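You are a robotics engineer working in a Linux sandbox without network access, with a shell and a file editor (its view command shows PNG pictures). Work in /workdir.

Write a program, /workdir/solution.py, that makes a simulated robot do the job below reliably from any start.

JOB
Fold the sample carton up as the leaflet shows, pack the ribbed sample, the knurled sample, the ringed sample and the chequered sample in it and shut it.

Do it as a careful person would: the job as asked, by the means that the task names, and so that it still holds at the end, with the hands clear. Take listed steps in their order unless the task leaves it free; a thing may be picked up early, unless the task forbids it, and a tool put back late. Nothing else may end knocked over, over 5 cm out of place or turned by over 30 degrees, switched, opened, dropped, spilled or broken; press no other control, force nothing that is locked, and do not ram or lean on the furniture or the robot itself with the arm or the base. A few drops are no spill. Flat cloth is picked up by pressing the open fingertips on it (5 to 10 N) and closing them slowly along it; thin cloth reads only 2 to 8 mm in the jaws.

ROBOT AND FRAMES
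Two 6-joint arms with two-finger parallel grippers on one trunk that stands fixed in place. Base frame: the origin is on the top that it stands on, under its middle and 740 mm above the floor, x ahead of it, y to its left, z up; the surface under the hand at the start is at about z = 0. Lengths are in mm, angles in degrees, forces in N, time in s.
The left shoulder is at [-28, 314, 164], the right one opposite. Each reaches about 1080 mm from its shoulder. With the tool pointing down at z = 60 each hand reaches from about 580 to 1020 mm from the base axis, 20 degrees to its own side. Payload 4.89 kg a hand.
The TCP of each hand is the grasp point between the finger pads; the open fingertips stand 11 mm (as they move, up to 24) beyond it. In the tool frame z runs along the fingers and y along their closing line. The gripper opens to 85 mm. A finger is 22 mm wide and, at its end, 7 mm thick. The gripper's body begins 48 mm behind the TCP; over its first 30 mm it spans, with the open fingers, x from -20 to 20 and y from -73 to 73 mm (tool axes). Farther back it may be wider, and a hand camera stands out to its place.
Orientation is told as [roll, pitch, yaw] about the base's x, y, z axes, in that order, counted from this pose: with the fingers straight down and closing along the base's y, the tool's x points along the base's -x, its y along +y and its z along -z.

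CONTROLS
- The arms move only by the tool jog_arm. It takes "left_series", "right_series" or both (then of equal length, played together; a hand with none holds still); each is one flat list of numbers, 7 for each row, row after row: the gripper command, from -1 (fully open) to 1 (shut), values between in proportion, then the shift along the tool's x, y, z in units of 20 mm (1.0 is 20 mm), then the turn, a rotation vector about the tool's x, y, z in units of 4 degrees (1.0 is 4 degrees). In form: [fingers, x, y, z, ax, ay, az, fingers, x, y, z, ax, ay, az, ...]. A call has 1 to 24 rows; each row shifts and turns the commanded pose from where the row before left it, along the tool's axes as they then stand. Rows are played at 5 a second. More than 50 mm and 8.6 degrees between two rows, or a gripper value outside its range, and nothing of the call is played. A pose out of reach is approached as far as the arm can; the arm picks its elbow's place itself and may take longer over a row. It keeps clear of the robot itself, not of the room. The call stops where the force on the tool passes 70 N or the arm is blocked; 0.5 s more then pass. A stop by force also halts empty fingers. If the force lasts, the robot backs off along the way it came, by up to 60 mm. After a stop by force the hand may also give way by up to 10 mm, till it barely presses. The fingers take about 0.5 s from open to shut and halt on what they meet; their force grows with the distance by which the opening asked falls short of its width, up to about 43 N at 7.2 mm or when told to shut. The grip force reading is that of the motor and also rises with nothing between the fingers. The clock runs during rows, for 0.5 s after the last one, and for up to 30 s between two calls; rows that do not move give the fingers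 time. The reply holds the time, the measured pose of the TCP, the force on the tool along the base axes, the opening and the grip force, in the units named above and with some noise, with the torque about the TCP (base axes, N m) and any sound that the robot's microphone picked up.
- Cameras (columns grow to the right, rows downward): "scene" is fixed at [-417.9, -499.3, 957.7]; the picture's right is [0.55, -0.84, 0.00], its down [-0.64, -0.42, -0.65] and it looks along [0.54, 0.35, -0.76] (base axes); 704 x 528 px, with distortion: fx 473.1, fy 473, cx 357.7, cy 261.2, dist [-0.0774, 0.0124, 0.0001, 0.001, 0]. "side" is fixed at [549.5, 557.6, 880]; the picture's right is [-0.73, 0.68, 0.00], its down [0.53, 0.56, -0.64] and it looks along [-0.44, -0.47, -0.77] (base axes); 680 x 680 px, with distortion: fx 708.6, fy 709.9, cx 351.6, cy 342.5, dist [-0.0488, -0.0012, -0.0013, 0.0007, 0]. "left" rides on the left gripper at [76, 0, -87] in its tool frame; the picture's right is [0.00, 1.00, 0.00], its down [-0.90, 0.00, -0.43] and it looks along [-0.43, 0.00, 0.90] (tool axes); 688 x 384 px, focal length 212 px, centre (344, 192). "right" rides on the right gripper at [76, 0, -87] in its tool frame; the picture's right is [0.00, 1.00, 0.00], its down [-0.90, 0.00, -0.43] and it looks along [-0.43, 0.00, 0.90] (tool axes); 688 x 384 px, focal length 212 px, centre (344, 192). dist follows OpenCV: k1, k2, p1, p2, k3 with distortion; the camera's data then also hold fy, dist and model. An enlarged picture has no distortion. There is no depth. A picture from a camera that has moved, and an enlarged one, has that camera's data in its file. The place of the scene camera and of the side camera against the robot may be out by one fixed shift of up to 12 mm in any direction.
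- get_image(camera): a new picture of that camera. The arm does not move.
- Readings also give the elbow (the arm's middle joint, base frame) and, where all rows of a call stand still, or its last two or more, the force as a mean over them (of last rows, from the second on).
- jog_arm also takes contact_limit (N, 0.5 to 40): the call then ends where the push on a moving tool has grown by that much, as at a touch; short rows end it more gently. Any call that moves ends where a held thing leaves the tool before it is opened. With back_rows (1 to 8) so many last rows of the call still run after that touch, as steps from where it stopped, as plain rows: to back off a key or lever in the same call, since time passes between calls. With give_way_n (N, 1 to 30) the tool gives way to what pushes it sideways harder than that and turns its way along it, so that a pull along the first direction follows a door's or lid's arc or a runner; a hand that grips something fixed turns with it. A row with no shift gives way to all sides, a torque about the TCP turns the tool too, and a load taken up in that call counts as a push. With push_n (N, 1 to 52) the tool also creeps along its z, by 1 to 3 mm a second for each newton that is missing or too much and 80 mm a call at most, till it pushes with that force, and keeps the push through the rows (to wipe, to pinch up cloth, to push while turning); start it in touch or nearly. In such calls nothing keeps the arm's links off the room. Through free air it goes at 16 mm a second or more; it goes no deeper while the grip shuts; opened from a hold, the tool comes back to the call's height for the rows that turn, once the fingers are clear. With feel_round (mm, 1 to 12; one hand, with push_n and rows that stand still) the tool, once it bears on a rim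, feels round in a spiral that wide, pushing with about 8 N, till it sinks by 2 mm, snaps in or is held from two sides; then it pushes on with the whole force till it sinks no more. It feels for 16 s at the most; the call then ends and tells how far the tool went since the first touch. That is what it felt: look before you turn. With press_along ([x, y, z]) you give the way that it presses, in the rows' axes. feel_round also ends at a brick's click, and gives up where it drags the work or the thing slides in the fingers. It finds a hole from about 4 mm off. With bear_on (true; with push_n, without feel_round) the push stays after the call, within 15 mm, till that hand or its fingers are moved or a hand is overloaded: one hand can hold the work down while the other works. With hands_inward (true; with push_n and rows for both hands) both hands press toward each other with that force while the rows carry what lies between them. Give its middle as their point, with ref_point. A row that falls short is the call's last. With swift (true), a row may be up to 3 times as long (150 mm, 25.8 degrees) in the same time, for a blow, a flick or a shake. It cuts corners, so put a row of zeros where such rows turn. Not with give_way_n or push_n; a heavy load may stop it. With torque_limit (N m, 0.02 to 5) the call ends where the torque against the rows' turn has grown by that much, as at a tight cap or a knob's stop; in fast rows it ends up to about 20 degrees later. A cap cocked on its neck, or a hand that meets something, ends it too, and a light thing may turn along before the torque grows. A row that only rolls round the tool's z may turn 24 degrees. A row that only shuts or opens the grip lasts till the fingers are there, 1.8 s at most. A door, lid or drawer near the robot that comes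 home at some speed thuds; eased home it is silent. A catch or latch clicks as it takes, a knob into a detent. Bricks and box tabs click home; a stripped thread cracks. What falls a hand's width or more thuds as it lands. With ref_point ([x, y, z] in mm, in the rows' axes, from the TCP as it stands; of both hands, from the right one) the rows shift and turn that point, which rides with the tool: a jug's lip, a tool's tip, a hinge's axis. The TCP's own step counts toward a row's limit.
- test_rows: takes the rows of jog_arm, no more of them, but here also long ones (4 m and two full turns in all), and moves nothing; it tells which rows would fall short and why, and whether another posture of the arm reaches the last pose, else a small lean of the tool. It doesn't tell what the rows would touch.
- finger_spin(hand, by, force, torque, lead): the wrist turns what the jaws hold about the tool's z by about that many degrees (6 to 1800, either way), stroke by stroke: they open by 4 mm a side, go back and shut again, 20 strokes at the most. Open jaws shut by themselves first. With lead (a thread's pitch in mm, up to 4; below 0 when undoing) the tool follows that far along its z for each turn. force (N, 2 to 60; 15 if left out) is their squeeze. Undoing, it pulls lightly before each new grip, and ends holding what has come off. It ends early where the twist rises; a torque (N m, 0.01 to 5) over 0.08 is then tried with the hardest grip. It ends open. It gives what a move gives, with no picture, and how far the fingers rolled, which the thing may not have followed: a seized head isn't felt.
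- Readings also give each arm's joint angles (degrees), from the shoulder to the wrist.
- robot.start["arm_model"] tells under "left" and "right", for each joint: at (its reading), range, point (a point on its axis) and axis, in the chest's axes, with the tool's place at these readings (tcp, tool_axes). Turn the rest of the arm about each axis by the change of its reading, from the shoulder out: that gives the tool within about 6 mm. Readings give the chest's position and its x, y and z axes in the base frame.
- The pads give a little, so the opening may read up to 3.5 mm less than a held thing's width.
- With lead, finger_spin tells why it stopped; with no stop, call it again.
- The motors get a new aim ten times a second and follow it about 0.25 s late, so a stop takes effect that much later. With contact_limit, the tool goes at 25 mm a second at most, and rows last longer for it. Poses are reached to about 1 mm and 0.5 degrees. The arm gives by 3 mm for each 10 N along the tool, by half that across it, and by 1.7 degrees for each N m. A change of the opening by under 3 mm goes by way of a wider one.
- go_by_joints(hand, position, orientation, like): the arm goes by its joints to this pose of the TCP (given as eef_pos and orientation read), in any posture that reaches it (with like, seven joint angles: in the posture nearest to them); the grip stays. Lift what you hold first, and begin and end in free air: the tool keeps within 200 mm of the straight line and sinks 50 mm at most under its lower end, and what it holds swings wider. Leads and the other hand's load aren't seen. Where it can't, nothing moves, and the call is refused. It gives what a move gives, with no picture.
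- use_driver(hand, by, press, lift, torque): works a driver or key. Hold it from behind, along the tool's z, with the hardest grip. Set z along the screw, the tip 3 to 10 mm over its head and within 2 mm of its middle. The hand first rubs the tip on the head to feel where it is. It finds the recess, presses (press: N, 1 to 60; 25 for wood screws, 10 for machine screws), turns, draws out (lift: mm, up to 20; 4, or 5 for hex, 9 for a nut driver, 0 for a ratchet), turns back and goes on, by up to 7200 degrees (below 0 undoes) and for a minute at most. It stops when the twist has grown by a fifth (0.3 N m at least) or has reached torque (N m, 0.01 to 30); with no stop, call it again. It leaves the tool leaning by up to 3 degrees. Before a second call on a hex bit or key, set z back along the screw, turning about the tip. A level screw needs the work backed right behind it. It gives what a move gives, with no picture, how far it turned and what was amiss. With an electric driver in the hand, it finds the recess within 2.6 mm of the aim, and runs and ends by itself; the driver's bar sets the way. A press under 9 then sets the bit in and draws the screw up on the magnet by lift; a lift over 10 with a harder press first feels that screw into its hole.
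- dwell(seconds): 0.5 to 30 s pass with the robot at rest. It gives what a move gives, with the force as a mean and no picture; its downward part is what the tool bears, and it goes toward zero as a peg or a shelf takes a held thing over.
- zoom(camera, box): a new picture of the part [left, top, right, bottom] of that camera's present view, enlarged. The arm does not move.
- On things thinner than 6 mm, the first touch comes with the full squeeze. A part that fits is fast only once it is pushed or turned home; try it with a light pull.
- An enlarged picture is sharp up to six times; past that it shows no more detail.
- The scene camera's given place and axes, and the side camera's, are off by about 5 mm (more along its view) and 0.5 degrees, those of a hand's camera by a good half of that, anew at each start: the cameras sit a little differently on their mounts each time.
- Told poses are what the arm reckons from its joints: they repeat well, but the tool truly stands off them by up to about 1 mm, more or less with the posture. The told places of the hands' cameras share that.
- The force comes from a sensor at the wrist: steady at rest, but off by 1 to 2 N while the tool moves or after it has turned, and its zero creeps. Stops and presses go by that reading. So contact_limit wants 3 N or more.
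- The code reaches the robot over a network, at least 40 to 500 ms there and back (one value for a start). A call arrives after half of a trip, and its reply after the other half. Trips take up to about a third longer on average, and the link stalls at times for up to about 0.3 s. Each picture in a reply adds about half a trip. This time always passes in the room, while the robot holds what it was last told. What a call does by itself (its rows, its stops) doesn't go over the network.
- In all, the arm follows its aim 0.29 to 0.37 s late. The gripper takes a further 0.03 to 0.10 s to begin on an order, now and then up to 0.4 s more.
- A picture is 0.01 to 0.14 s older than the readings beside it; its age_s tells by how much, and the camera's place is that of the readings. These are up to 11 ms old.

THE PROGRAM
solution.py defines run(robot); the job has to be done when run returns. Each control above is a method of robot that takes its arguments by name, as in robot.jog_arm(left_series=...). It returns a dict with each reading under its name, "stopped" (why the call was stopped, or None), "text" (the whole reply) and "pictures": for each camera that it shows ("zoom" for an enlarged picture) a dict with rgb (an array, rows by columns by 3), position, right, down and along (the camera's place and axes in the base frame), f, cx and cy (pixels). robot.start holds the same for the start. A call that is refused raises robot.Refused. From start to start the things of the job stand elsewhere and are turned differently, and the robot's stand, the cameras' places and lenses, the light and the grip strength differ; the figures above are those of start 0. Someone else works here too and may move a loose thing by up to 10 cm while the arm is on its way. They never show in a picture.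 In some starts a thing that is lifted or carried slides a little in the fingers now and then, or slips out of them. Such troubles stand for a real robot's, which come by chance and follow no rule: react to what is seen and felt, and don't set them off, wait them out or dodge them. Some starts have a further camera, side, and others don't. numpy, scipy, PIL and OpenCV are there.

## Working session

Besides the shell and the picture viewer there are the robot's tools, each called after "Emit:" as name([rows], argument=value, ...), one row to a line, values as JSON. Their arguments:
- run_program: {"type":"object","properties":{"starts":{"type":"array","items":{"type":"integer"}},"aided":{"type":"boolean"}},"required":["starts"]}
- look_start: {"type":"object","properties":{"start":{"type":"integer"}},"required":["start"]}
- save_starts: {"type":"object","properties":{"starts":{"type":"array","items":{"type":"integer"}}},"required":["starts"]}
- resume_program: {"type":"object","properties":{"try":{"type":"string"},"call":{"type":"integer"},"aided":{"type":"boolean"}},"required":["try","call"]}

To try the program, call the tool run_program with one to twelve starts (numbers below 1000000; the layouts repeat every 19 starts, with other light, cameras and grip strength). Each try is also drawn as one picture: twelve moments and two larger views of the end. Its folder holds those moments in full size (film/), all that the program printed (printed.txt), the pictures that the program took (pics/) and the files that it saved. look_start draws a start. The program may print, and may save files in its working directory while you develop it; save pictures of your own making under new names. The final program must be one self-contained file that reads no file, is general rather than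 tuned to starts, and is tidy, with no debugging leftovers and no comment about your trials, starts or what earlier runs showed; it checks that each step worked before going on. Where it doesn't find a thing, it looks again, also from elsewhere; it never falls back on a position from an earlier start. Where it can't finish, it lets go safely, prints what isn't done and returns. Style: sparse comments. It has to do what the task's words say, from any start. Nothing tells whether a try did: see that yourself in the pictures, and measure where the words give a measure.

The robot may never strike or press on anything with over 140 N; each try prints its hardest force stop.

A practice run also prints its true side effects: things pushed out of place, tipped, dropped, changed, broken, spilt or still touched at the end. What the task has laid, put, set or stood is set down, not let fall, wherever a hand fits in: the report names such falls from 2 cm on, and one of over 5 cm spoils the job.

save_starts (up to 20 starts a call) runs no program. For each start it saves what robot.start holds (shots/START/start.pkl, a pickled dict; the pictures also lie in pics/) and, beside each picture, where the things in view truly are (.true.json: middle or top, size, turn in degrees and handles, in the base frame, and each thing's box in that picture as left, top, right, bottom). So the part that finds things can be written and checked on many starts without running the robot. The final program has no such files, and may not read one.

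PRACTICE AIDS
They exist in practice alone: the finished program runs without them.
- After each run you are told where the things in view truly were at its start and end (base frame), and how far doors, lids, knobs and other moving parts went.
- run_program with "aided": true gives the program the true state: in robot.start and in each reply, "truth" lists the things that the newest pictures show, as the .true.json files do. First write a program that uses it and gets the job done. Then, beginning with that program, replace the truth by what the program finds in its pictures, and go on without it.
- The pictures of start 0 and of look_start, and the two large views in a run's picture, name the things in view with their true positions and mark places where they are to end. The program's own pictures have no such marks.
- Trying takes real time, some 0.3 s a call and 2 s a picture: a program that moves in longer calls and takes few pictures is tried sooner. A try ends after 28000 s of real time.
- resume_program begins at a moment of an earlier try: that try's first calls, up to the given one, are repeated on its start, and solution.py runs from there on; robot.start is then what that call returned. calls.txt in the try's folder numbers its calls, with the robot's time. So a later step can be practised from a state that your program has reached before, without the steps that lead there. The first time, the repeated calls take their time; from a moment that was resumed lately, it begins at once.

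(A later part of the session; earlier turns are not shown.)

```bash
cd /workdir && cat lib0.py kin.py core.py model.py
```

```text
import math, re, time
import numpy as np, cv2
from scipy.sparse import csr_matrix
from scipy.sparse.csgraph import dijkstra
from scipy.spatial import cKDTree
from scipy.spatial.transform import Rotation as Rot

R0 = np.diag([-1., 1., -1.])
def rpy2R(o): return Rot.from_euler('xyz', o, degrees=True).as_matrix() @ R0
def R2rpy(R): return Rot.from_matrix(R @ R0).as_euler('xyz', degrees=True)
def rv(axis, deg):
    a = np.asarray(axis, float)
    return Rot.from_rotvec(a / np.linalg.norm(a) * math.radians(deg)).as_matrix()
def V(*a): return np.array(a, float)
np.set_printoptions(precision=1, suppress=True, linewidth=200)

class Bot:
    def __init__(s, robot):
        s.r = robot; s.last = robot.start; s.n = 0
        s.p = {}; s.R = {}; s.g = {}
        for h in ('left', 'right'):
            s.sync(h); s.g[h] = 1 - 2 * s.last[h + '_grip_width'] / 85
    def pose(s, h): return np.array(s.last[h + '_eef_pos']), rpy2R(s.last[h + '_orientation'])
    def sync(s, h): s.p[h], s.R[h] = s.pose(h)
    def rows(s, h, path):
        p, R = s.p[h], s.R[h]; out = []
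        for q, Q, g in path:
            out += [float(np.clip(g,-1,1)), *(R.T @ (q - p) / 20), *(np.degrees(Rot.from_matrix(R.T @ Q).as_rotvec()) / 4)]
            p, R = q, Q
        return [float(x) for x in out]
    def line(s, h, q=None, Q=None, g=None, step=40, ang=8, n=None, frm=None):
        p, R = frm[:2] if frm else (s.p[h], s.R[h])
        q = p if q is None else np.asarray(q, float); Q = R if Q is None else Q
        g = (frm[2] if frm else s.g[h]) if g is None else g
        w = Rot.from_matrix(R.T @ Q).as_rotvec()
        n = n or max(1, math.ceil(np.linalg.norm(q - p) / step), math.ceil(np.degrees(np.linalg.norm(w)) / ang))
        return [(p + (q - p) * k / n, R @ Rot.from_rotvec(w * k / n).as_matrix(), g) for k in range(1, n + 1)]
    def play(s, paths, **kw):
        n = max(len(v) for v in paths.values())
        paths = {h: v + [v[-1]] * (n - len(v)) for h, v in paths.items()}
        for i in range(0, n, 24):
            a = {h + '_series': s.rows(h, v[i:i + 24]) for h, v in paths.items()}
            s.last = s.r.jog_arm(**a, **kw); s.n += 1
            for h, v in paths.items(): s.p[h], s.R[h], s.g[h] = v[min(n, i + 24) - 1]
            if s.last['stopped']:
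                print('STOP', s.last['stopped'])
                for h in paths: s.sync(h)
                return False
        return True
    def go(s, h, q=None, Q=None, g=None, step=40, ang=8, n=None, **kw):
        return s.play({h: s.line(h, q, Q, g, step, ang, n)}, **kw)
    def st(s, h, tag=''):
        L = s.last; p, R = s.pose(h)
        print(tag, h, 't', L['time_s'], 'p', p, 'err', p - s.p[h], 'o', L[h + '_orientation'], 'F', L[h + '_wrist_force'], 'w', L[h + '_grip_width'], 'q', np.array(L[h + '_joint angles']))
    def shot(s, cam, name, box=None):
        r = s.r.zoom(camera=cam, box=box) if box else s.r.get_image(camera=cam)
        s.n += 1
        p = r['pictures']['zoom' if box else cam]
        cv2.imwrite(name + '.png', p['rgb'][:, :, ::-1])
        import pickle; pickle.dump((p, r.get('truth')), open(name + '.pkl', 'wb'))
        return r
def parts(r):
    return {t['name'].replace('sample carton ', ''): t for t in r.get('truth', [])}

def unit(a): a = np.asarray(a, float); return a / np.linalg.norm(a)
def frame(z, x):
    z = unit(z); x = unit(x - z * (z @ x))
    return np.stack([x, np.cross(z, x), z], 1)
def lean(toward, deg, cam):
    """fingers down, wrist leaning toward a level direction; camera on side cam"""
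    t = unit(toward); z = np.array([0, 0, -1.]) * math.cos(math.radians(deg)) - t * math.sin(math.radians(deg))
    return frame(z, np.asarray(cam, float))
def angles(r):
    return ' '.join('%s=%.0f' % (''.join(w[0] for w in k.split()) if k != 'lid' else k, t['now']) for k, t in sorted(parts(r).items()) if 'now' in t)
def carton(r):
    t = parts(r).get('sample carton')
    return (t['centre'], t['yaw'], t['tilt']) if t else None
SIDE = {'left': 1., 'right': -1.}
OTHER = {'left': 'right', 'right': 'left'}
LIMITS = np.array([[-170, 170], [-95, 112], [2, 164], [-66, 273], [-170, 170], [-175, 175]], float)
X, Y, Z = np.eye(3)


def dot(a, b):
    return (a * b).sum(-1)


def arm_ik(h, P, R):
    """Elbow-up joint angles (N, 6), a reach mask and the link points for TCP poses."""
    s = SIDE[h]
    foot = V(60, 420 * s, 164)
    z = R[:, :, 2]
    w = P - z * 242
    r = np.hypot(w[:, 0] - foot[0], w[:, 1] - foot[1])
    a = np.arctan2(w[:, 1] - foot[1], w[:, 0] - foot[0]) + s * np.arcsin(134 / np.maximum(r, 135))
    d = np.stack([np.cos(a), np.sin(a), 0 * a], 1)
    n = np.stack([-d[:, 1], d[:, 0], 0 * a], 1)
    a5 = np.cross(z, n)
    a5 /= np.maximum(np.linalg.norm(a5, axis=1), 1e-6)[:, None]
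    w1 = w - a5 * 100
    x, y = dot(w1 - foot, d), w1[:, 2] - foot[2]
    c = (x * x + y * y - 425 ** 2 - 392 ** 2) / (2 * 425 * 392)
    ok = (r > 136) & (abs(c) < 1)
    c = np.clip(c, -1, 1)
    q3 = np.arccos(c)
    q2 = np.arctan2(x, y) - np.arctan2(392 * np.sin(q3), 425 + 392 * c)
    q4 = q2 + q3 + np.pi / 2 - np.arctan2(dot(a5, d), a5[:, 2])
    q5 = np.arccos(np.clip(-s * dot(z, n), -1, 1))
    q6 = -s * np.arctan2(dot(R[:, :, 1], a5), -dot(R[:, :, 0], a5))
    q = np.degrees(np.stack([-s * a, q2, q3, q4, q5, q6], 1))
    q[:, 0] = (q[:, 0] + 180) % 360 - 180
    q[:, 3] = (q[:, 3] + 76) % 360 - 76
    elbow = foot + 425 * (d * np.sin(q2)[:, None] + Z * np.cos(q2)[:, None])
    return q, ok, (foot + 0 * w, -s * n, elbow, w1, w, a5)


def arm_fk(h, q):
    s = SIDE[h]
    q1, q2, q3, q4, q5, q6 = np.radians(q).T[:, :, None]
    d = X * np.cos(q1) - Y * s * np.sin(q1)
    m = s * np.cross(d, Z)
    along = lambda a: d * np.sin(a) + Z * np.cos(a)
    a5 = along(q2 + q3 + np.pi / 2 - q4)
    z = m * np.cos(q5) + along(q2 + q3 + np.pi - q4) * np.sin(q5)
    x = -a5 * np.cos(q6) + s * np.cross(z, a5) * np.sin(q6)
    P = V(60, 420 * s, 164) + 425 * along(q2) + 392 * along(q2 + q3) + 134 * m + 100 * a5 + 242 * z
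    return P, np.stack([x, np.cross(z, x), z], 2)


def tip_z(w):
    return np.interp(w, [0, 20, 42, 65, 85], [24, 23.6, 21.7, 17.3, 11])


def hand_balls(w):
    t, f, B = tip_z(w), w / 85, []
    for s in (-1, 1):
        B += [[0, s * (w / 2 + 2), t - 10, 11], [0, s * (w / 2 + 2), t - 26, 12], [0, s * (w / 2 + 17), t - 50, 17],
              [0, s * (39 + 27 * f), -45 - 18 * f, 15], [0, s * (53 + 11 * f), -64 - 21 * f, 14]]
    B += [[0, 0, -62, 20], [0, 22, -82, 22], [0, -22, -82, 22], [0, 0, -120, 39], [0, 0, -150, 39],
          [-43, 0, -103, 23], [78, 0, -102, 22], [52, 0, -117, 14]]
    return np.array(B, float)


def chain(a, b, r, n):
    t = np.linspace(0, 1, n)[:, None]
    c = a[..., None, :] + (b - a)[..., None, :] * t
    return np.concatenate([c, np.full(c.shape[:-1] + (1,), r)], -1).astype(np.float32)


class Arm:
    """An arm at N poses, as rows of balls (x, y, z, radius)."""

    def __init__(self, h, P, R, w=0.):
        P, R = np.reshape(P, (-1, 3)), np.reshape(R, (-1, 3, 3))
        self.q, self.ok, (foot, m, e, w1, wc, a5) = arm_ik(h, P, R)
        z = R[:, :, 2]
        H = np.stack([hand_balls(x) for x in w]) if np.ndim(w) else hand_balls(w)[None]
        c = H[..., :3] @ R.transpose(0, 2, 1) + P[:, None]
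        self.hand = np.concatenate([c, H[..., 3:] + 0 * c[..., :1]], -1).astype(np.float32)
        cat = lambda *a: np.concatenate(a, 1)
        self.root = cat(chain(foot - Z * 130, foot + Z * 15, 68, 4), chain(foot + m * 50, foot + m * 150, 62, 3),
                        chain(foot + m * 138, e + m * 138, 54, 9)[:, 1:])
        self.fore = cat(chain(e + m * 150, e, 60, 3), chain(e + m * 7, w1 - m * 127, 43, 10)[:, 1:])
        self.wrist = cat(chain(w1 - m * 140, w1, 43, 4), chain(w1 + a5 * 45, wc, 43, 2), chain(wc - z * 20, wc + z * 65, 41, 3))
        self.end = cat(self.wrist, self.hand)
        self.all = cat(self.root, self.fore, self.end)

    def room(self):
        """Millimetres to spare from the arm's own limits, its own links and the mast."""
        joints = np.minimum(self.q - LIMITS[:, 0], LIMITS[:, 1] - self.q).min(1)
        bent = np.minimum(self.q[:, 4], 180 - self.q[:, 4]) - 15
        r = np.min([4 * joints, 4 * bent, gap(self.end, self.root) - 31, gap(self.hand, self.fore) - 25,
                    gap(self.all[:, 7:], MAST), (self.end[:, :9, 2] - self.end[:, :9, 3]).min(1) - 10], 0)
        return np.where(self.ok, r, -200)


def gap(A, B):
    a, b = A[..., :3], np.swapaxes(B[..., :3], -1, -2)
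    d2 = (a * a).sum(-1)[..., None] + (b * b).sum(-2)[..., None, :] - 2 * (a @ b)
    return (np.sqrt(np.maximum(d2, 0)) - A[..., 3:] - B[..., None, :, 3]).min((-1, -2))


MAST = np.vstack([chain(V(0, 0, 20), V(0, 0, 70), 47, 2), chain(V(-90, 0, 108), V(50, 0, 108), 32, 6),
                  chain(V(0, 0, 120), V(-120, 0, 640), 25, 16)])


def block_gap(B, block):
    """Distance of balls to a block (x, y, yaw, half length, half depth, height, run of its sloping front)."""
    x, y, yaw, hl, hd, top, run = block
    c, s = math.cos(math.radians(yaw)), math.sin(math.radians(yaw))
    dx, dy = B[..., 0] - x, B[..., 1] - y
    a, b, z = dx * c + dy * s, dy * c - dx * s, B[..., 2]
    out = np.maximum(abs(b) - hd, z - top)
    out = np.maximum(out, (z * run - (b + hd) * top) / math.hypot(top, run))
    side = abs(a) - hl
    d = np.where((out > 0) & (side > 0), np.hypot(out, side), np.maximum(out, side))
    return (d - B[..., 3]).min(-1)


def cs(a):
    return math.cos(math.radians(a)), math.sin(math.radians(a))


def level(a):
    return V(*cs(a), 0)


def tool(cam, toward=X, tilt=0.):
    """Fingers down with the camera on the side cam, then the wrist leant toward a level direction."""
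    return rv(np.cross(Z, toward), tilt) @ frame(-Z, cam)


def tip_corner(R, way, w=0.):
    """From the middle of the fingertips to their corner that leads along way."""
    return sum(R[:, i] * half * np.clip(200 * (R[:, i] @ way), -1, 1) for i, half in ((0, 11), (1, 6.5 + w / 2)))


class Path:
    """Fingertip places, tool axes and openings."""

    def __init__(self, steps):
        self.tip, self.R, self.w = (np.array(x, float) for x in zip(*steps))

    def __len__(self):
        return len(self.w)

    def __iter__(self):
        return zip(self.tip, self.R, self.w)

    def __getitem__(self, i):
        return Path([(self.tip[k], self.R[k], self.w[k]) for k in np.atleast_1d(np.arange(len(self))[i])])

    def __add__(self, other):
        return Path([*self, *other])

    def shifted(self, d):
        return Path(zip(self.tip + d, self.R, self.w))

    def placed(self, at):
        T = rv(Z, at[2])
        return Path(zip(self.tip @ T.T + V(at[0], at[1], 0), T @ self.R, self.w))

    @property
    def tcp(self):
        return self.tip - self.R[:, :, 2] * tip_z(self.w)[:, None]

    def arm(self, h):
        return Arm(h, self.tcp, self.R, self.w)

    def dense(self, step=45., turn=8.):
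        out = [next(iter(self))]
        for (p, R, w), (q, Q, v) in zip(self, list(self)[1:]):
            r = Rot.from_matrix(R.T @ Q).as_rotvec()
            far = np.linalg.norm(q - Q[:, 2] * tip_z(v) - p + R[:, 2] * tip_z(w))
            n = max(1, math.ceil(far / step), math.ceil(np.degrees(np.linalg.norm(r)) / turn))
            out += [(p + (q - p) * k / n, R @ Rot.from_rotvec(r * k / n).as_matrix(), w + (v - w) * k / n)
                    for k in range(1, n + 1)]
        return Path(out)


def pose(tip, R, w=0.):
    return Path([(tip, R, w)])


class Failed(Exception):
    pass


class Hands:
    def __init__(self, robot):
        self.robot, self.last = robot, robot.start
        self.at, self.slips = {}, 0
        for h in SIDE:
            self.at[h] = self.read(h, self.last[h + '_grip_width'])

    def read(self, h, w=None):
        w = self.at[h].w[0] if w is None else w
        R = rpy2R(self.last[h + '_orientation'])
        return pose(V(*self.last[h + '_eef_pos']) + R[:, 2] * tip_z(w), R, w)

    def force(self, h):
        return V(*self.last[h + '_wrist_force'])

    def rows(self, path):
        P, R, out = path.tcp, path.R, []
        for k in range(1, len(path)):
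            out += [np.clip(1 - 2 * path.w[k] / 85, -1, 1), *(R[k - 1].T @ (P[k] - P[k - 1]) / 20),
                    *(Rot.from_matrix(R[k - 1].T @ R[k]).as_rotvec(degrees=True) / 4)]
        return [float(x) for x in out]

    def play(self, paths, step=45., carrying=False, **options):
        """Runs the paths; False if the robot stopped on the way."""
        while True:
            paths = {h: (self.at[h] + p).dense(step) for h, p in paths.items()}
            n = max(map(len, paths.values()))
            paths = {h: p[np.minimum(np.arange(n), len(p) - 1)] for h, p in paths.items()}
            done = min(n - 1, 24)
            self.last = self.robot.jog_arm(**{h + '_series': self.rows(p[:25]) for h, p in paths.items()}, **options)
            stop = self.last['stopped']
            for h, p in paths.items():
                self.at[h] = p[done]
            if stop:
                row = re.search(r'row (\d+)', stop)
                done = int(row[1]) if row else done
            if stop or 'push_n' in options:
                self.at.update({h: self.read(h, p.w[done]) for h, p in paths.items()})
            if stop and (carrying or 'left the tool' not in stop):
                if 'contact_limit' not in options: print('STOP', stop[:150])
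                return False
            if stop:
                print('  slip-stop', done)
                self.slips += 1
                if self.slips > 200:
                    raise Failed(stop)
                done -= 1
            elif done == n - 1:
                return True
            paths = {h: p[done + 1:] for h, p in paths.items()}

    def move(self, h, path, **options):
        return self.play({h: path}, **options)

    def must(self, paths, **options):
        if not self.play(paths, **options):
            raise Failed(self.last['stopped'])

    def still(self, h, n=2, **options):
        return self.move(h, self.at[h][[0] * n], **options)

    def down(self, h):
        return [float(x) for x in self.at[h].R[0].T @ -Z]


def mirrored(half):
    return half + [(-u, v) for u, v in half[::-1]]


def blank():
    """Each panel of the flat blank: parent, a point on its crease, the way out from there, outline."""
    P = {'base': (None, None, None, mirrored([(81.5, -86.5), (81.5, 86.5)])),
         'front': ('base', (0, 86.5), Y, mirrored([(83, 86.5), (83, 138)])),
         'top': ('front', (0, 138), Y, mirrored([(79, 138), (79, 145.5)])),
         'inner': ('top', (0, 145.5), Y, mirrored([(78, 145.5), (76, 192.7)])),
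         'back': ('base', (0, -86.5), -Y, mirrored([(83, -137.5), (83, -86.5)])),
         'lid': ('back', (0, -137.5), -Y, mirrored([(76.5, -300.5), (76.5, -137.5)])),
         'flap': ('lid', (0, -300.5), -Y, mirrored([(60, -344), (71, -300.5)]))}
    for s in (1, -1):
        P['side', s] = 'base', (81.5 * s, 0), X * s, [(u * s, v) for u, v in ((81.5, -83), (131.5, -83), (131.5, 83), (81.5, 83))]
        P['wing', s] = 'lid', (76.5 * s, 0), X * s, [
            (u * s, v) for u, v in ((76.5, -293), (119.5, -276), (119.5, -189), (100, -160), (76.5, -142))]
        for t in (1, -1):
            P['ear', s, t] = ('side', s), (0, 83 * t), Y * t, [
                (u * s, v * t) for u, v in ((84, 83), (130.5, 83), (130.5, 121), (120.5, 141), (84, 141))]
    return P


PANELS = blank()


class Shape:
    """The carton in its own frame with its creases at the given angles."""

    def __init__(self, folds):
        self.folds, self.T, self.raised = folds, {}, []
        rim = []
        for name, (parent, crease, out, outline) in PANELS.items():
            R, t = np.eye(3), 0 * Z
            if parent:
                c, Q = V(*crease, 1.5), rv(np.cross(out, Z), folds.get(name, 0))
                R, t = self.T[parent]
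                R, t = R @ Q, R @ (c - Q @ c) + t
            self.T[name] = R, t
            corners = self.points(name, outline)
            if corners[:, 2].max() > 4:
                self.raised.append(name)
            for a, b in zip(corners, np.roll(corners, 1, 0)):
                rim += list(np.linspace(a, b, 1 + int(np.linalg.norm(a - b) / 25), endpoint=False))
        self.rim = np.array(rim)

    def points(self, name, uv, z=1.5):
        R, t = self.T[name]
        return np.c_[uv, np.full(len(uv), z)] @ R.T + t

    def but(self, changes):
        return Shape({**self.folds, **changes})

    def gap(self, balls):
        """Distance of rows of balls to the raised panels."""
        d = np.full(len(balls), 99.)
        for name in self.raised:
            (R, t), uv = self.T[name], np.array(PANELS[name][3])
            p = (balls[..., :3] - t) @ R
            off = p - np.clip(p, [*uv.min(0), 0], [*uv.max(0), 3])
            d = np.minimum(d, (np.linalg.norm(off, axis=-1) - balls[..., 3]).min(-1))
        return d


def to_base(at, p):
    return p @ rv(Z, at[2]).T + V(at[0], at[1], 0)


def to_carton(at, p):
    q = np.array(p, float)
    q[..., :3] = (q[..., :3] - V(at[0], at[1], 0)) @ rv(Z, at[2])
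    return q
```

```bash
cd /workdir && cat ops.py act.py
```

```text
def pry_path(hinge, out, depth, R, over=0., top=52):
    """A shut finger bears on a flat panel's edge, takes it up by friction and lets it go."""
    arc = [(a, depth - over) for a in (0, 1, 3, 7, 12, *range(17, top, 7), top, top)] + [(top, depth + 8), (30, depth + 16)]
    back = -tip_corner(R, -out - Z)
    return Path((hinge + (out * cs(a)[0] + Z * cs(a)[1]) * r + (out * cs(a)[1] - Z * cs(a)[0]) * 1.3 + back, R, 0.)
                for a, r in arc)


def fold_path(hinge, out, depth, R, top):
    """The finger gets under the raised edge and pushes the panel over to the angle top."""
    reach = depth - 12
    points = [out * (depth + 8) + Z * 2]
    for a in (18, 26, 34, 43, 53, 65, 78):
        points.append(out * (depth * cs(a)[0] + 1.5 * cs(a)[1]) + Z * np.clip(depth * cs(a)[1] - 13, 2, reach))
    for a in np.linspace(90, top, 8):
        points.append((out * cs(a)[0] + Z * cs(a)[1]) * reach + (out * cs(a)[1] - Z * cs(a)[0]) * 1.5)
    return Path((hinge + p - tip_corner(R, -out - Z), R, 0.) for p in points)


def ear_path(s, t, cam, lean):
    """The nearly shut fingers take an ear like a fork and turn it round its hinge."""
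    def step(a, w=4.5, z=27., aside=0.):
        d = Y * t * cs(a)[0] - X * s * cs(a)[1]
        tilt = lean @ d
        return V(s * (81.5 + aside), t * 83, z) + d * (50 - .35 * tilt), tool(d * cam, d, tilt), w
    return Path([step(-5, 44, 62, 4), step(-5, 44, 27, 4), step(-4, 20, 27, 2), step(0)] +
                [step(a) for a in [*np.linspace(0, 156, 21), *[156] * 8, *np.linspace(156, 94, 9)]] +
                [step(90, 30), step(90, 30), step(90, 30, 65)])


def front_edge(u):
    return 47.2 if abs(u) < 12 else 50.2


def stand_path(u, R, over=0.):
    """As pry_path for the three front panels, which the push on their edge bends at the foot."""
    chord = 59 + front_edge(u)
    arc = [(a, chord - np.interp(a, [0, 18], [over, 3.8])) for a in (0, .5, 1, 2, 4, 6, 9, 12, 15, 18, 22, 27, 33, 39, 45, 52, 58, 58)]
    arc += [(50, chord + 4), (35, chord + 10), (15, chord + 18)]
    return Path((V(u, 86.5, .2) + (Y * cs(a)[0] + Z * cs(a)[1]) * r - tip_corner(R, -Y - Z), R, 0.) for a, r in arc)


def roll_path(u, R):
    """A finger rolls the raised front panels over the ears; the two fingers then close on the double wall."""
    way = lambda a: Y * cs(a)[0] + Z * cs(a)[1]
    steps = [(165 + front_edge(u), 2, 0), (161 + front_edge(u), 2, 0)]
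    for b in (28, 36, 44, 52, 60, 70, 80, *range(90, 211, 8)):
        foot, top = np.interp(b, [28, 114], [16, 90]), np.interp(b, [28, 114, 180], [6, 12, 70])
        r = np.interp(b, [90, 114, 180, 210], [front_edge(u), 34, 34, 30])
        _, v, z = V(0, 86.5, 1.5) + way(foot) * 51.5 + way(foot + top) * 7.5 + way(b) * r + way(b - 90) * 1.5
        w = np.interp(b, [146, 180], [0, 50])
        steps.append((v + np.interp(b, [90, 130], [12.5, 6.5]) + w / 2, max(2, z - np.interp(b, [90, 114], [19, 0])), w))
    steps += [(83, z, w) for z, w in ((33, 50), (28, 48), (24, 45), (20, 40), (19, 30), (19, 18), (19, 7), (19, 7), (19, 7))]
    return Path((V(u, v, z - tip_corner(R, -Z)[2]), R, w) for v, z, w in steps)


def on_lid(p, back, lid, flap=0.):
    """Where a point of the flat blank beyond the back crease gets to with the creases at these angles."""
    for v, a in ((-300.5, flap), (-137.5, lid), (-86.5, back)):
        p = V(0, v, 1.5) + rv(-X, a) @ (p - V(0, v, 1.5))
    return p


def lift_path(s, cam, first, last):
    """A pinch on a wing, which pivots between the pads, swings the lid and the back wall up."""
    def step(a, lean, w=0., off=0.):
        R = tool(Y * cam, Y, lean)
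        return on_lid(V(s * 74, -240, 34), min(a, 90), max(0, a - 90)) + R[:, 2] * (9 - off), R, w
    up = [step(a, first + (last - first) * a / 92) for a in np.linspace(0, 92, 20)]
    back = [step(92 - a, last - a) for a in (0, 0, 7, 14, 21, 28, 35)]
    return Path([step(0, first, 30, 40), step(0, first, 30), *[step(0, first)] * 3, *up, *back,
                 *[step(57, last - 35, 30)] * 3, step(57, last - 35, 30, 45)])


def lid_pose(u, R, lid):
    """One open finger bears on the lid; the other comes to stand behind the back wall."""
    ahead = R[:, 1] * np.sign(R[1, 1])
    r = np.interp(lid, [0, 30, 68, 90], [141, 70, 69, 64])
    return pose(on_lid(V(u, -137.5 - r, 0), 90, lid) - ahead * np.interp(lid, [0, 15, 55, 68, 90], [45, 41.5, 41.5, 39, 35])
                - tip_corner(R * (1, 0, 1), Y - Z), R, 70.)


def shut_path(u, R):
    ahead = R[:, 1] * np.sign(R[1, 1])
    behind = Path((on_lid(V(u, -300.5, 0), a, 0) + R[:, 2] * 22 - ahead * 47.5, R, 70.) for a in range(32, 90, 7))
    return sum((lid_pose(u, R, a) for a in range(0, 57, 4)), behind)


def tuck_pose(u, R, lid, flap):
    return pose(on_lid(V(u, -322, 0), 90, lid, flap) - tip_corner(R, -Y - Z), R)


BASE_SPOTS = [(u, v, 3) for u in (-45, 0, 45) for v in (-62, -30, 0, 30, 62)]
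LID_SPOTS = [(u, v, 3) for u in (-40, 0, 40) for v in (-160, -200, -240, -275)]
WALL_SPOTS = [(u, 84, 54.5) for u in (-55, -28, 0, 28, 55)]


def flat_spots(shape):
    front = [(u, v, 3) for u in (-50, 0, 50) for v in (115, 172)]
    return BASE_SPOTS + LID_SPOTS + ([] if 'inner' in shape.raised else front)


def panel_task(shape, name, depth, top, along, spots):
    _, crease, out, _ = PANELS[name]
    edge, ways = abs(np.cross(Z, out)), []
    for x in along:
        hinge = V(*crease, 1.5) + edge * x
        near = [s for s in spots if abs(V(*s) @ edge - x) <= 75]
        for cam in (1, -1):
            for tilt in (0, 15, -15, 30, -30):
                R = tool(out * cam, edge, tilt)
                path = pry_path(hinge, out, depth, R)[0].shifted(out * 8 + Z * 4) + fold_path(hinge, out, depth, R, top)
                ways.append(dict(cost=abs(tilt), path=path, spots=near, args=(hinge, out, depth, R), top=top))
    return Task(name, ways, [shape] + [shape.but({name: a}) for a in (12, 50, 90, 120, top)])


def ear_task(shape, s, t):
    name = 'ear', s, t
    leans = [V(x, y, 0) for x in (0, 15, 30, -15) for y in (0, 15, -15, 30, -30)]
    ways = [dict(cost=np.linalg.norm(lean), path=ear_path(s, t, cam, lean), spots=flat_spots(shape))
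            for cam in (1, -1) for lean in leans]
    return Task(name, ways, [shape] + [shape.but({name: a, ('side', s): 88}) for a in (45, 90, 125, 156)])


def wall_task(shape):
    presses = [pose(V(u, 82.5, 64) - tip_corner(R, -Z), R) for u in (0, 28, -28, 52, -52) for R, tilt in HOLDS if tilt < 40]
    ways = [dict(cost=abs(tilt) + 10 * (u == 0), path=stand_path(u, R)[0].shifted(Y * 8 + Z * 4) + roll_path(u, R), args=(u, R),
                 spots=[s for s in BASE_SPOTS if -40 < s[1] <= 0 and abs(s[0] - u) < 50], stay=roll_path(u, R)[-1])
            for u in (0, 42, -42) for cam in (1, -1) for tilt in (0, 15, -15, 30, -30) for R in [tool(X * cam, X, tilt)]]
    shapes = [shape.but({'front': a, 'top': b, 'inner': c}) for a, b, c in ((0, 0, 0), (10, 5, 5), (45, 10, 10), (90, 15, 15), (90, 70, 20))]
    return Task('front', ways, shapes, presses)


def lift_task(shape):
    ways = [dict(cost=abs(first) + abs(last - 40), path=lift_path(s, cam, first, last), spots=BASE_SPOTS + WALL_SPOTS)
            for s in (1, -1) for cam in (1, -1) for first in (0, -15, 15, 30) for last in (40, 48)]
    return Task('back', ways, [shape.but({'back': a}) for a in (0, 20, 45, 70, 90)])


def shut_task(shape):
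    leans = (0, 15, -15, 30, -30)
    tucks = [(u, rv(Y, aside) @ tool(Y * cam, Y, ahead)) for u in (0, 25, -25) for cam in (1, -1) for ahead in (12, 25) for aside in leans]
    then = [tuck_pose(u, R, 68, 25).shifted(Y * 38 + Z * 8) + tuck_pose(u, R, 68, 53) + tuck_pose(u, R, 79, 102) for u, R in tucks]
    ways = [dict(cost=abs(aside), path=shut_path(u, R), spots=WALL_SPOTS, args=(u, R), stay=lid_pose(u, R, 68) + lid_pose(u, R, 90))
            for u in (0, 25, -25) for cam in (1, -1) for aside in leans[:3] for R in [rv(Y, aside) @ tool(X * cam, -Y, 28)]]
    shapes = [shape.but({'back': a, 'lid': b, 'flap': 38}) for a, b in ((45, 0), (70, 0), (90, 0), (90, 25), (90, 35), (90, 43), (90, 50), (90, 57))]
    return Task('lid', ways, shapes, then, tucks)


SLOTS = [(V(6, -46, 0), X), (V(46, 6, 0), Y), (V(-46, -6, 0), Y), (V(-6, 46, 0), X)]


def sample_pose(foot, across, cam, tilt, w):
    """The fingers about a sample that stands at foot, closing along across."""
    R = tool(np.cross(across, Z) * cam, np.cross(across, Z) * cam, tilt)
    return pose(foot + Z * (3.5 - tip_corner(R, -Z)[2]) - np.cross(across, Z) * cam * tilt / 7, R, w)


PARK = {h: pose(V(400, 540 * s, 310), tool(-X)) for h, s in SIDE.items()}
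SWERVES = [(high, level(a) * d + Z * z) for high, d, z in ((85, 0, 0), (85, 45, 0), (85, 100, 0), (170, 0, 0), (85, 90, 140), (265, 0, 0), (265, 80, 0))
           for a in range(0, 360 if d else 1, 45)]


class Cell(Hands):
    blocks = []
    holder = None
    loaded = None
    place = None
    shape = None

    def free(self, A, n=None):
        return np.min([A.room(), A.hand[:, 0, 0] + 85] + [block_gap(A.all, b) for b in self.blocks[:n]], 0)

    def room(self, h, path, other=None, carton=True):
        A = path.arm(h)
        r = [self.free(A)]
        if other is not None:
            r.append(gap(A.all, other.arm(OTHER[h]).all))
        if carton and self.place is not None:
            r.append(self.shape.gap(to_carton(self.place, A.end)) + 6)
            if self.loaded == h:
                r.append(self.shape.gap(to_carton(self.place, np.c_[path.tip + Z * 8, np.full(len(path), 30)][:, None])))
        return np.min(r, 0)

    def route(self, h, a, b, high, swerve):
        a1, b1 = (p.shifted(Z * max(0, high - p.tip[0, 2])) for p in (a, b))
        q = (a1 + b1).arm(h).q
        n = 2 + int(abs(q[1] - q[0]).max() / 7) + 3 * swerve.any()
        P, R = arm_fk(h, np.linspace(q[0], q[1], n))
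        w = np.linspace(a.w[0], b.w[0], n)
        tip = P + R[:, :, 2] * tip_z(w)[:, None] + np.sin(np.linspace(0, np.pi, n))[:, None] * swerve
        tip[:, 2] = np.maximum(tip[:, 2], high)
        near = Path(x for z in (12, 4, 1.5, 0) for x in b.shifted(Z * min(z, b1.tip[0, 2] - b.tip[0, 2])))
        return (a + a1 + Path(zip(tip, R, w))[1:] + near).dense()

    def best_route(self, h, a, b, other, carton=True):
        best = None
        for high, swerve in SWERVES:
            path = self.route(h, a, b, high, swerve)
            r = self.room(h, path, other, carton)
            gone = np.r_[0, np.cumsum(np.linalg.norm(np.diff(path.tip, axis=0), axis=1))]
            grace = np.maximum(12 - r[0] - gone / 12, (12 - r[-1] - (gone[-1] - gone) / 12) * (r[-1] > 0))
            score = (r + np.maximum(grace, 0)).min()
            if best is None or score > best[0]:
                best = score, path
            if score >= 10 or r[-1] < 0:
                break
        return best

    def arrange(self, goals):
        """Brings the hands to their goals, together if that is clear, else in turn, else by way of their rest."""
        options = []
        if len(goals) == 2:
            routes = {h: self.best_route(h, self.at[h], g, None) for h, g in goals.items()}
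            n = max(len(p) for _, p in routes.values())
            paths = {h: p[np.minimum(np.arange(n), len(p) - 1)] for h, (_, p) in routes.items()}
            A, B = (p.arm(h).all for h, p in paths.items())
            apart = gap(A, B)
            lagged = min(gap(A[1:], B[:-1]).min(), gap(A[:-1], B[1:]).min()) - 10
            options.append((min(lagged + max(0, 22 - min(apart[0], apart[-1])), *(s for s, _ in routes.values())), [paths]))
        moves, known = list(goals.items()), {}
        rests = [[], ['left'], ['right'], ['left', 'right'], ['right', 'left']]
        orders = [[(h, PARK[h]) for h in rest] + moves[::k] for rest in rests if not {self.holder, self.loaded} & {*rest} for k in (1, -1)]
        for order in orders:
            if options and options[-1][0] >= 8:
                break
            at, steps, score = dict(self.at), [], 99
            for h, g in order:
                key = id(at[h]), id(g), id(at[OTHER[h]])
                s, path = known[key] = known.get(key) or self.best_route(h, at[h], g, at[OTHER[h]])
                at[h], score = g, min(score, s)
                steps.append({h: path})
            options.append((score, steps))
        score, steps = max(options, key=lambda o: o[0])
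        if score < 5: print('ROOM', score)
        if score < -5:
            raise Failed('no clear way for the arms')
        for paths in steps:
            self.must({h: p[1:] + p[-1] for h, p in paths.items()}, carrying=bool(self.loaded))
            for h in paths:
                self.at[h] = self.read(h)

    def release(self):
        if self.holder:
            at = self.at[self.holder]
            self.must({self.holder: at.shifted(Z * 12 - at.R[0, :, 2] * 20)}, step=12)
            self.at[self.holder] = self.read(self.holder)
        self.holder = None

    def hold(self, h, force):
        self.still(h, 8, push_n=force, bear_on=True, press_along=self.down(h))
        self.holder = h

    def rise(self, h, z=85):
        self.must({h: self.at[h].shifted(Z * max(0, z - self.at[h].tip[0, 2]))})

    def bear(self, h, start, out, push):
        """From over the table, bears on a panel's edge near start; tells where the edge is."""
        near = start.shifted(out * 8)
        idle, dz = self.force(h), 0.
        for _ in range(4):
            dz -= 1.8
            self.must({h: near.shifted(Z * dz)[[0, 0]]}, step=1.1)
            f = (self.force(h) - idle)[2]
            if f > 2:
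                break
        dz += f / 3.5 + .2
        self.move(h, near.shifted(Z * dz))
        hit = not self.move(h, start.shifted(Z * dz - out * 6), step=2, contact_limit=3)
        felt = 0.
        for _ in range(4):
            self.move(h, self.at[h].shifted(out * (felt - push) / 3.8)[[0, 0]])
            felt = (self.force(h) - idle) @ out
            if felt > .8 * push:
                break
        print('  bear dz %.1f' % dz, hit, 'felt %.1f is' % felt, self.read(h).tip[0] - start.tip[0])
        return self.at[h].tip[0] - start.tip[0] + out * felt / 4, felt / 4
```

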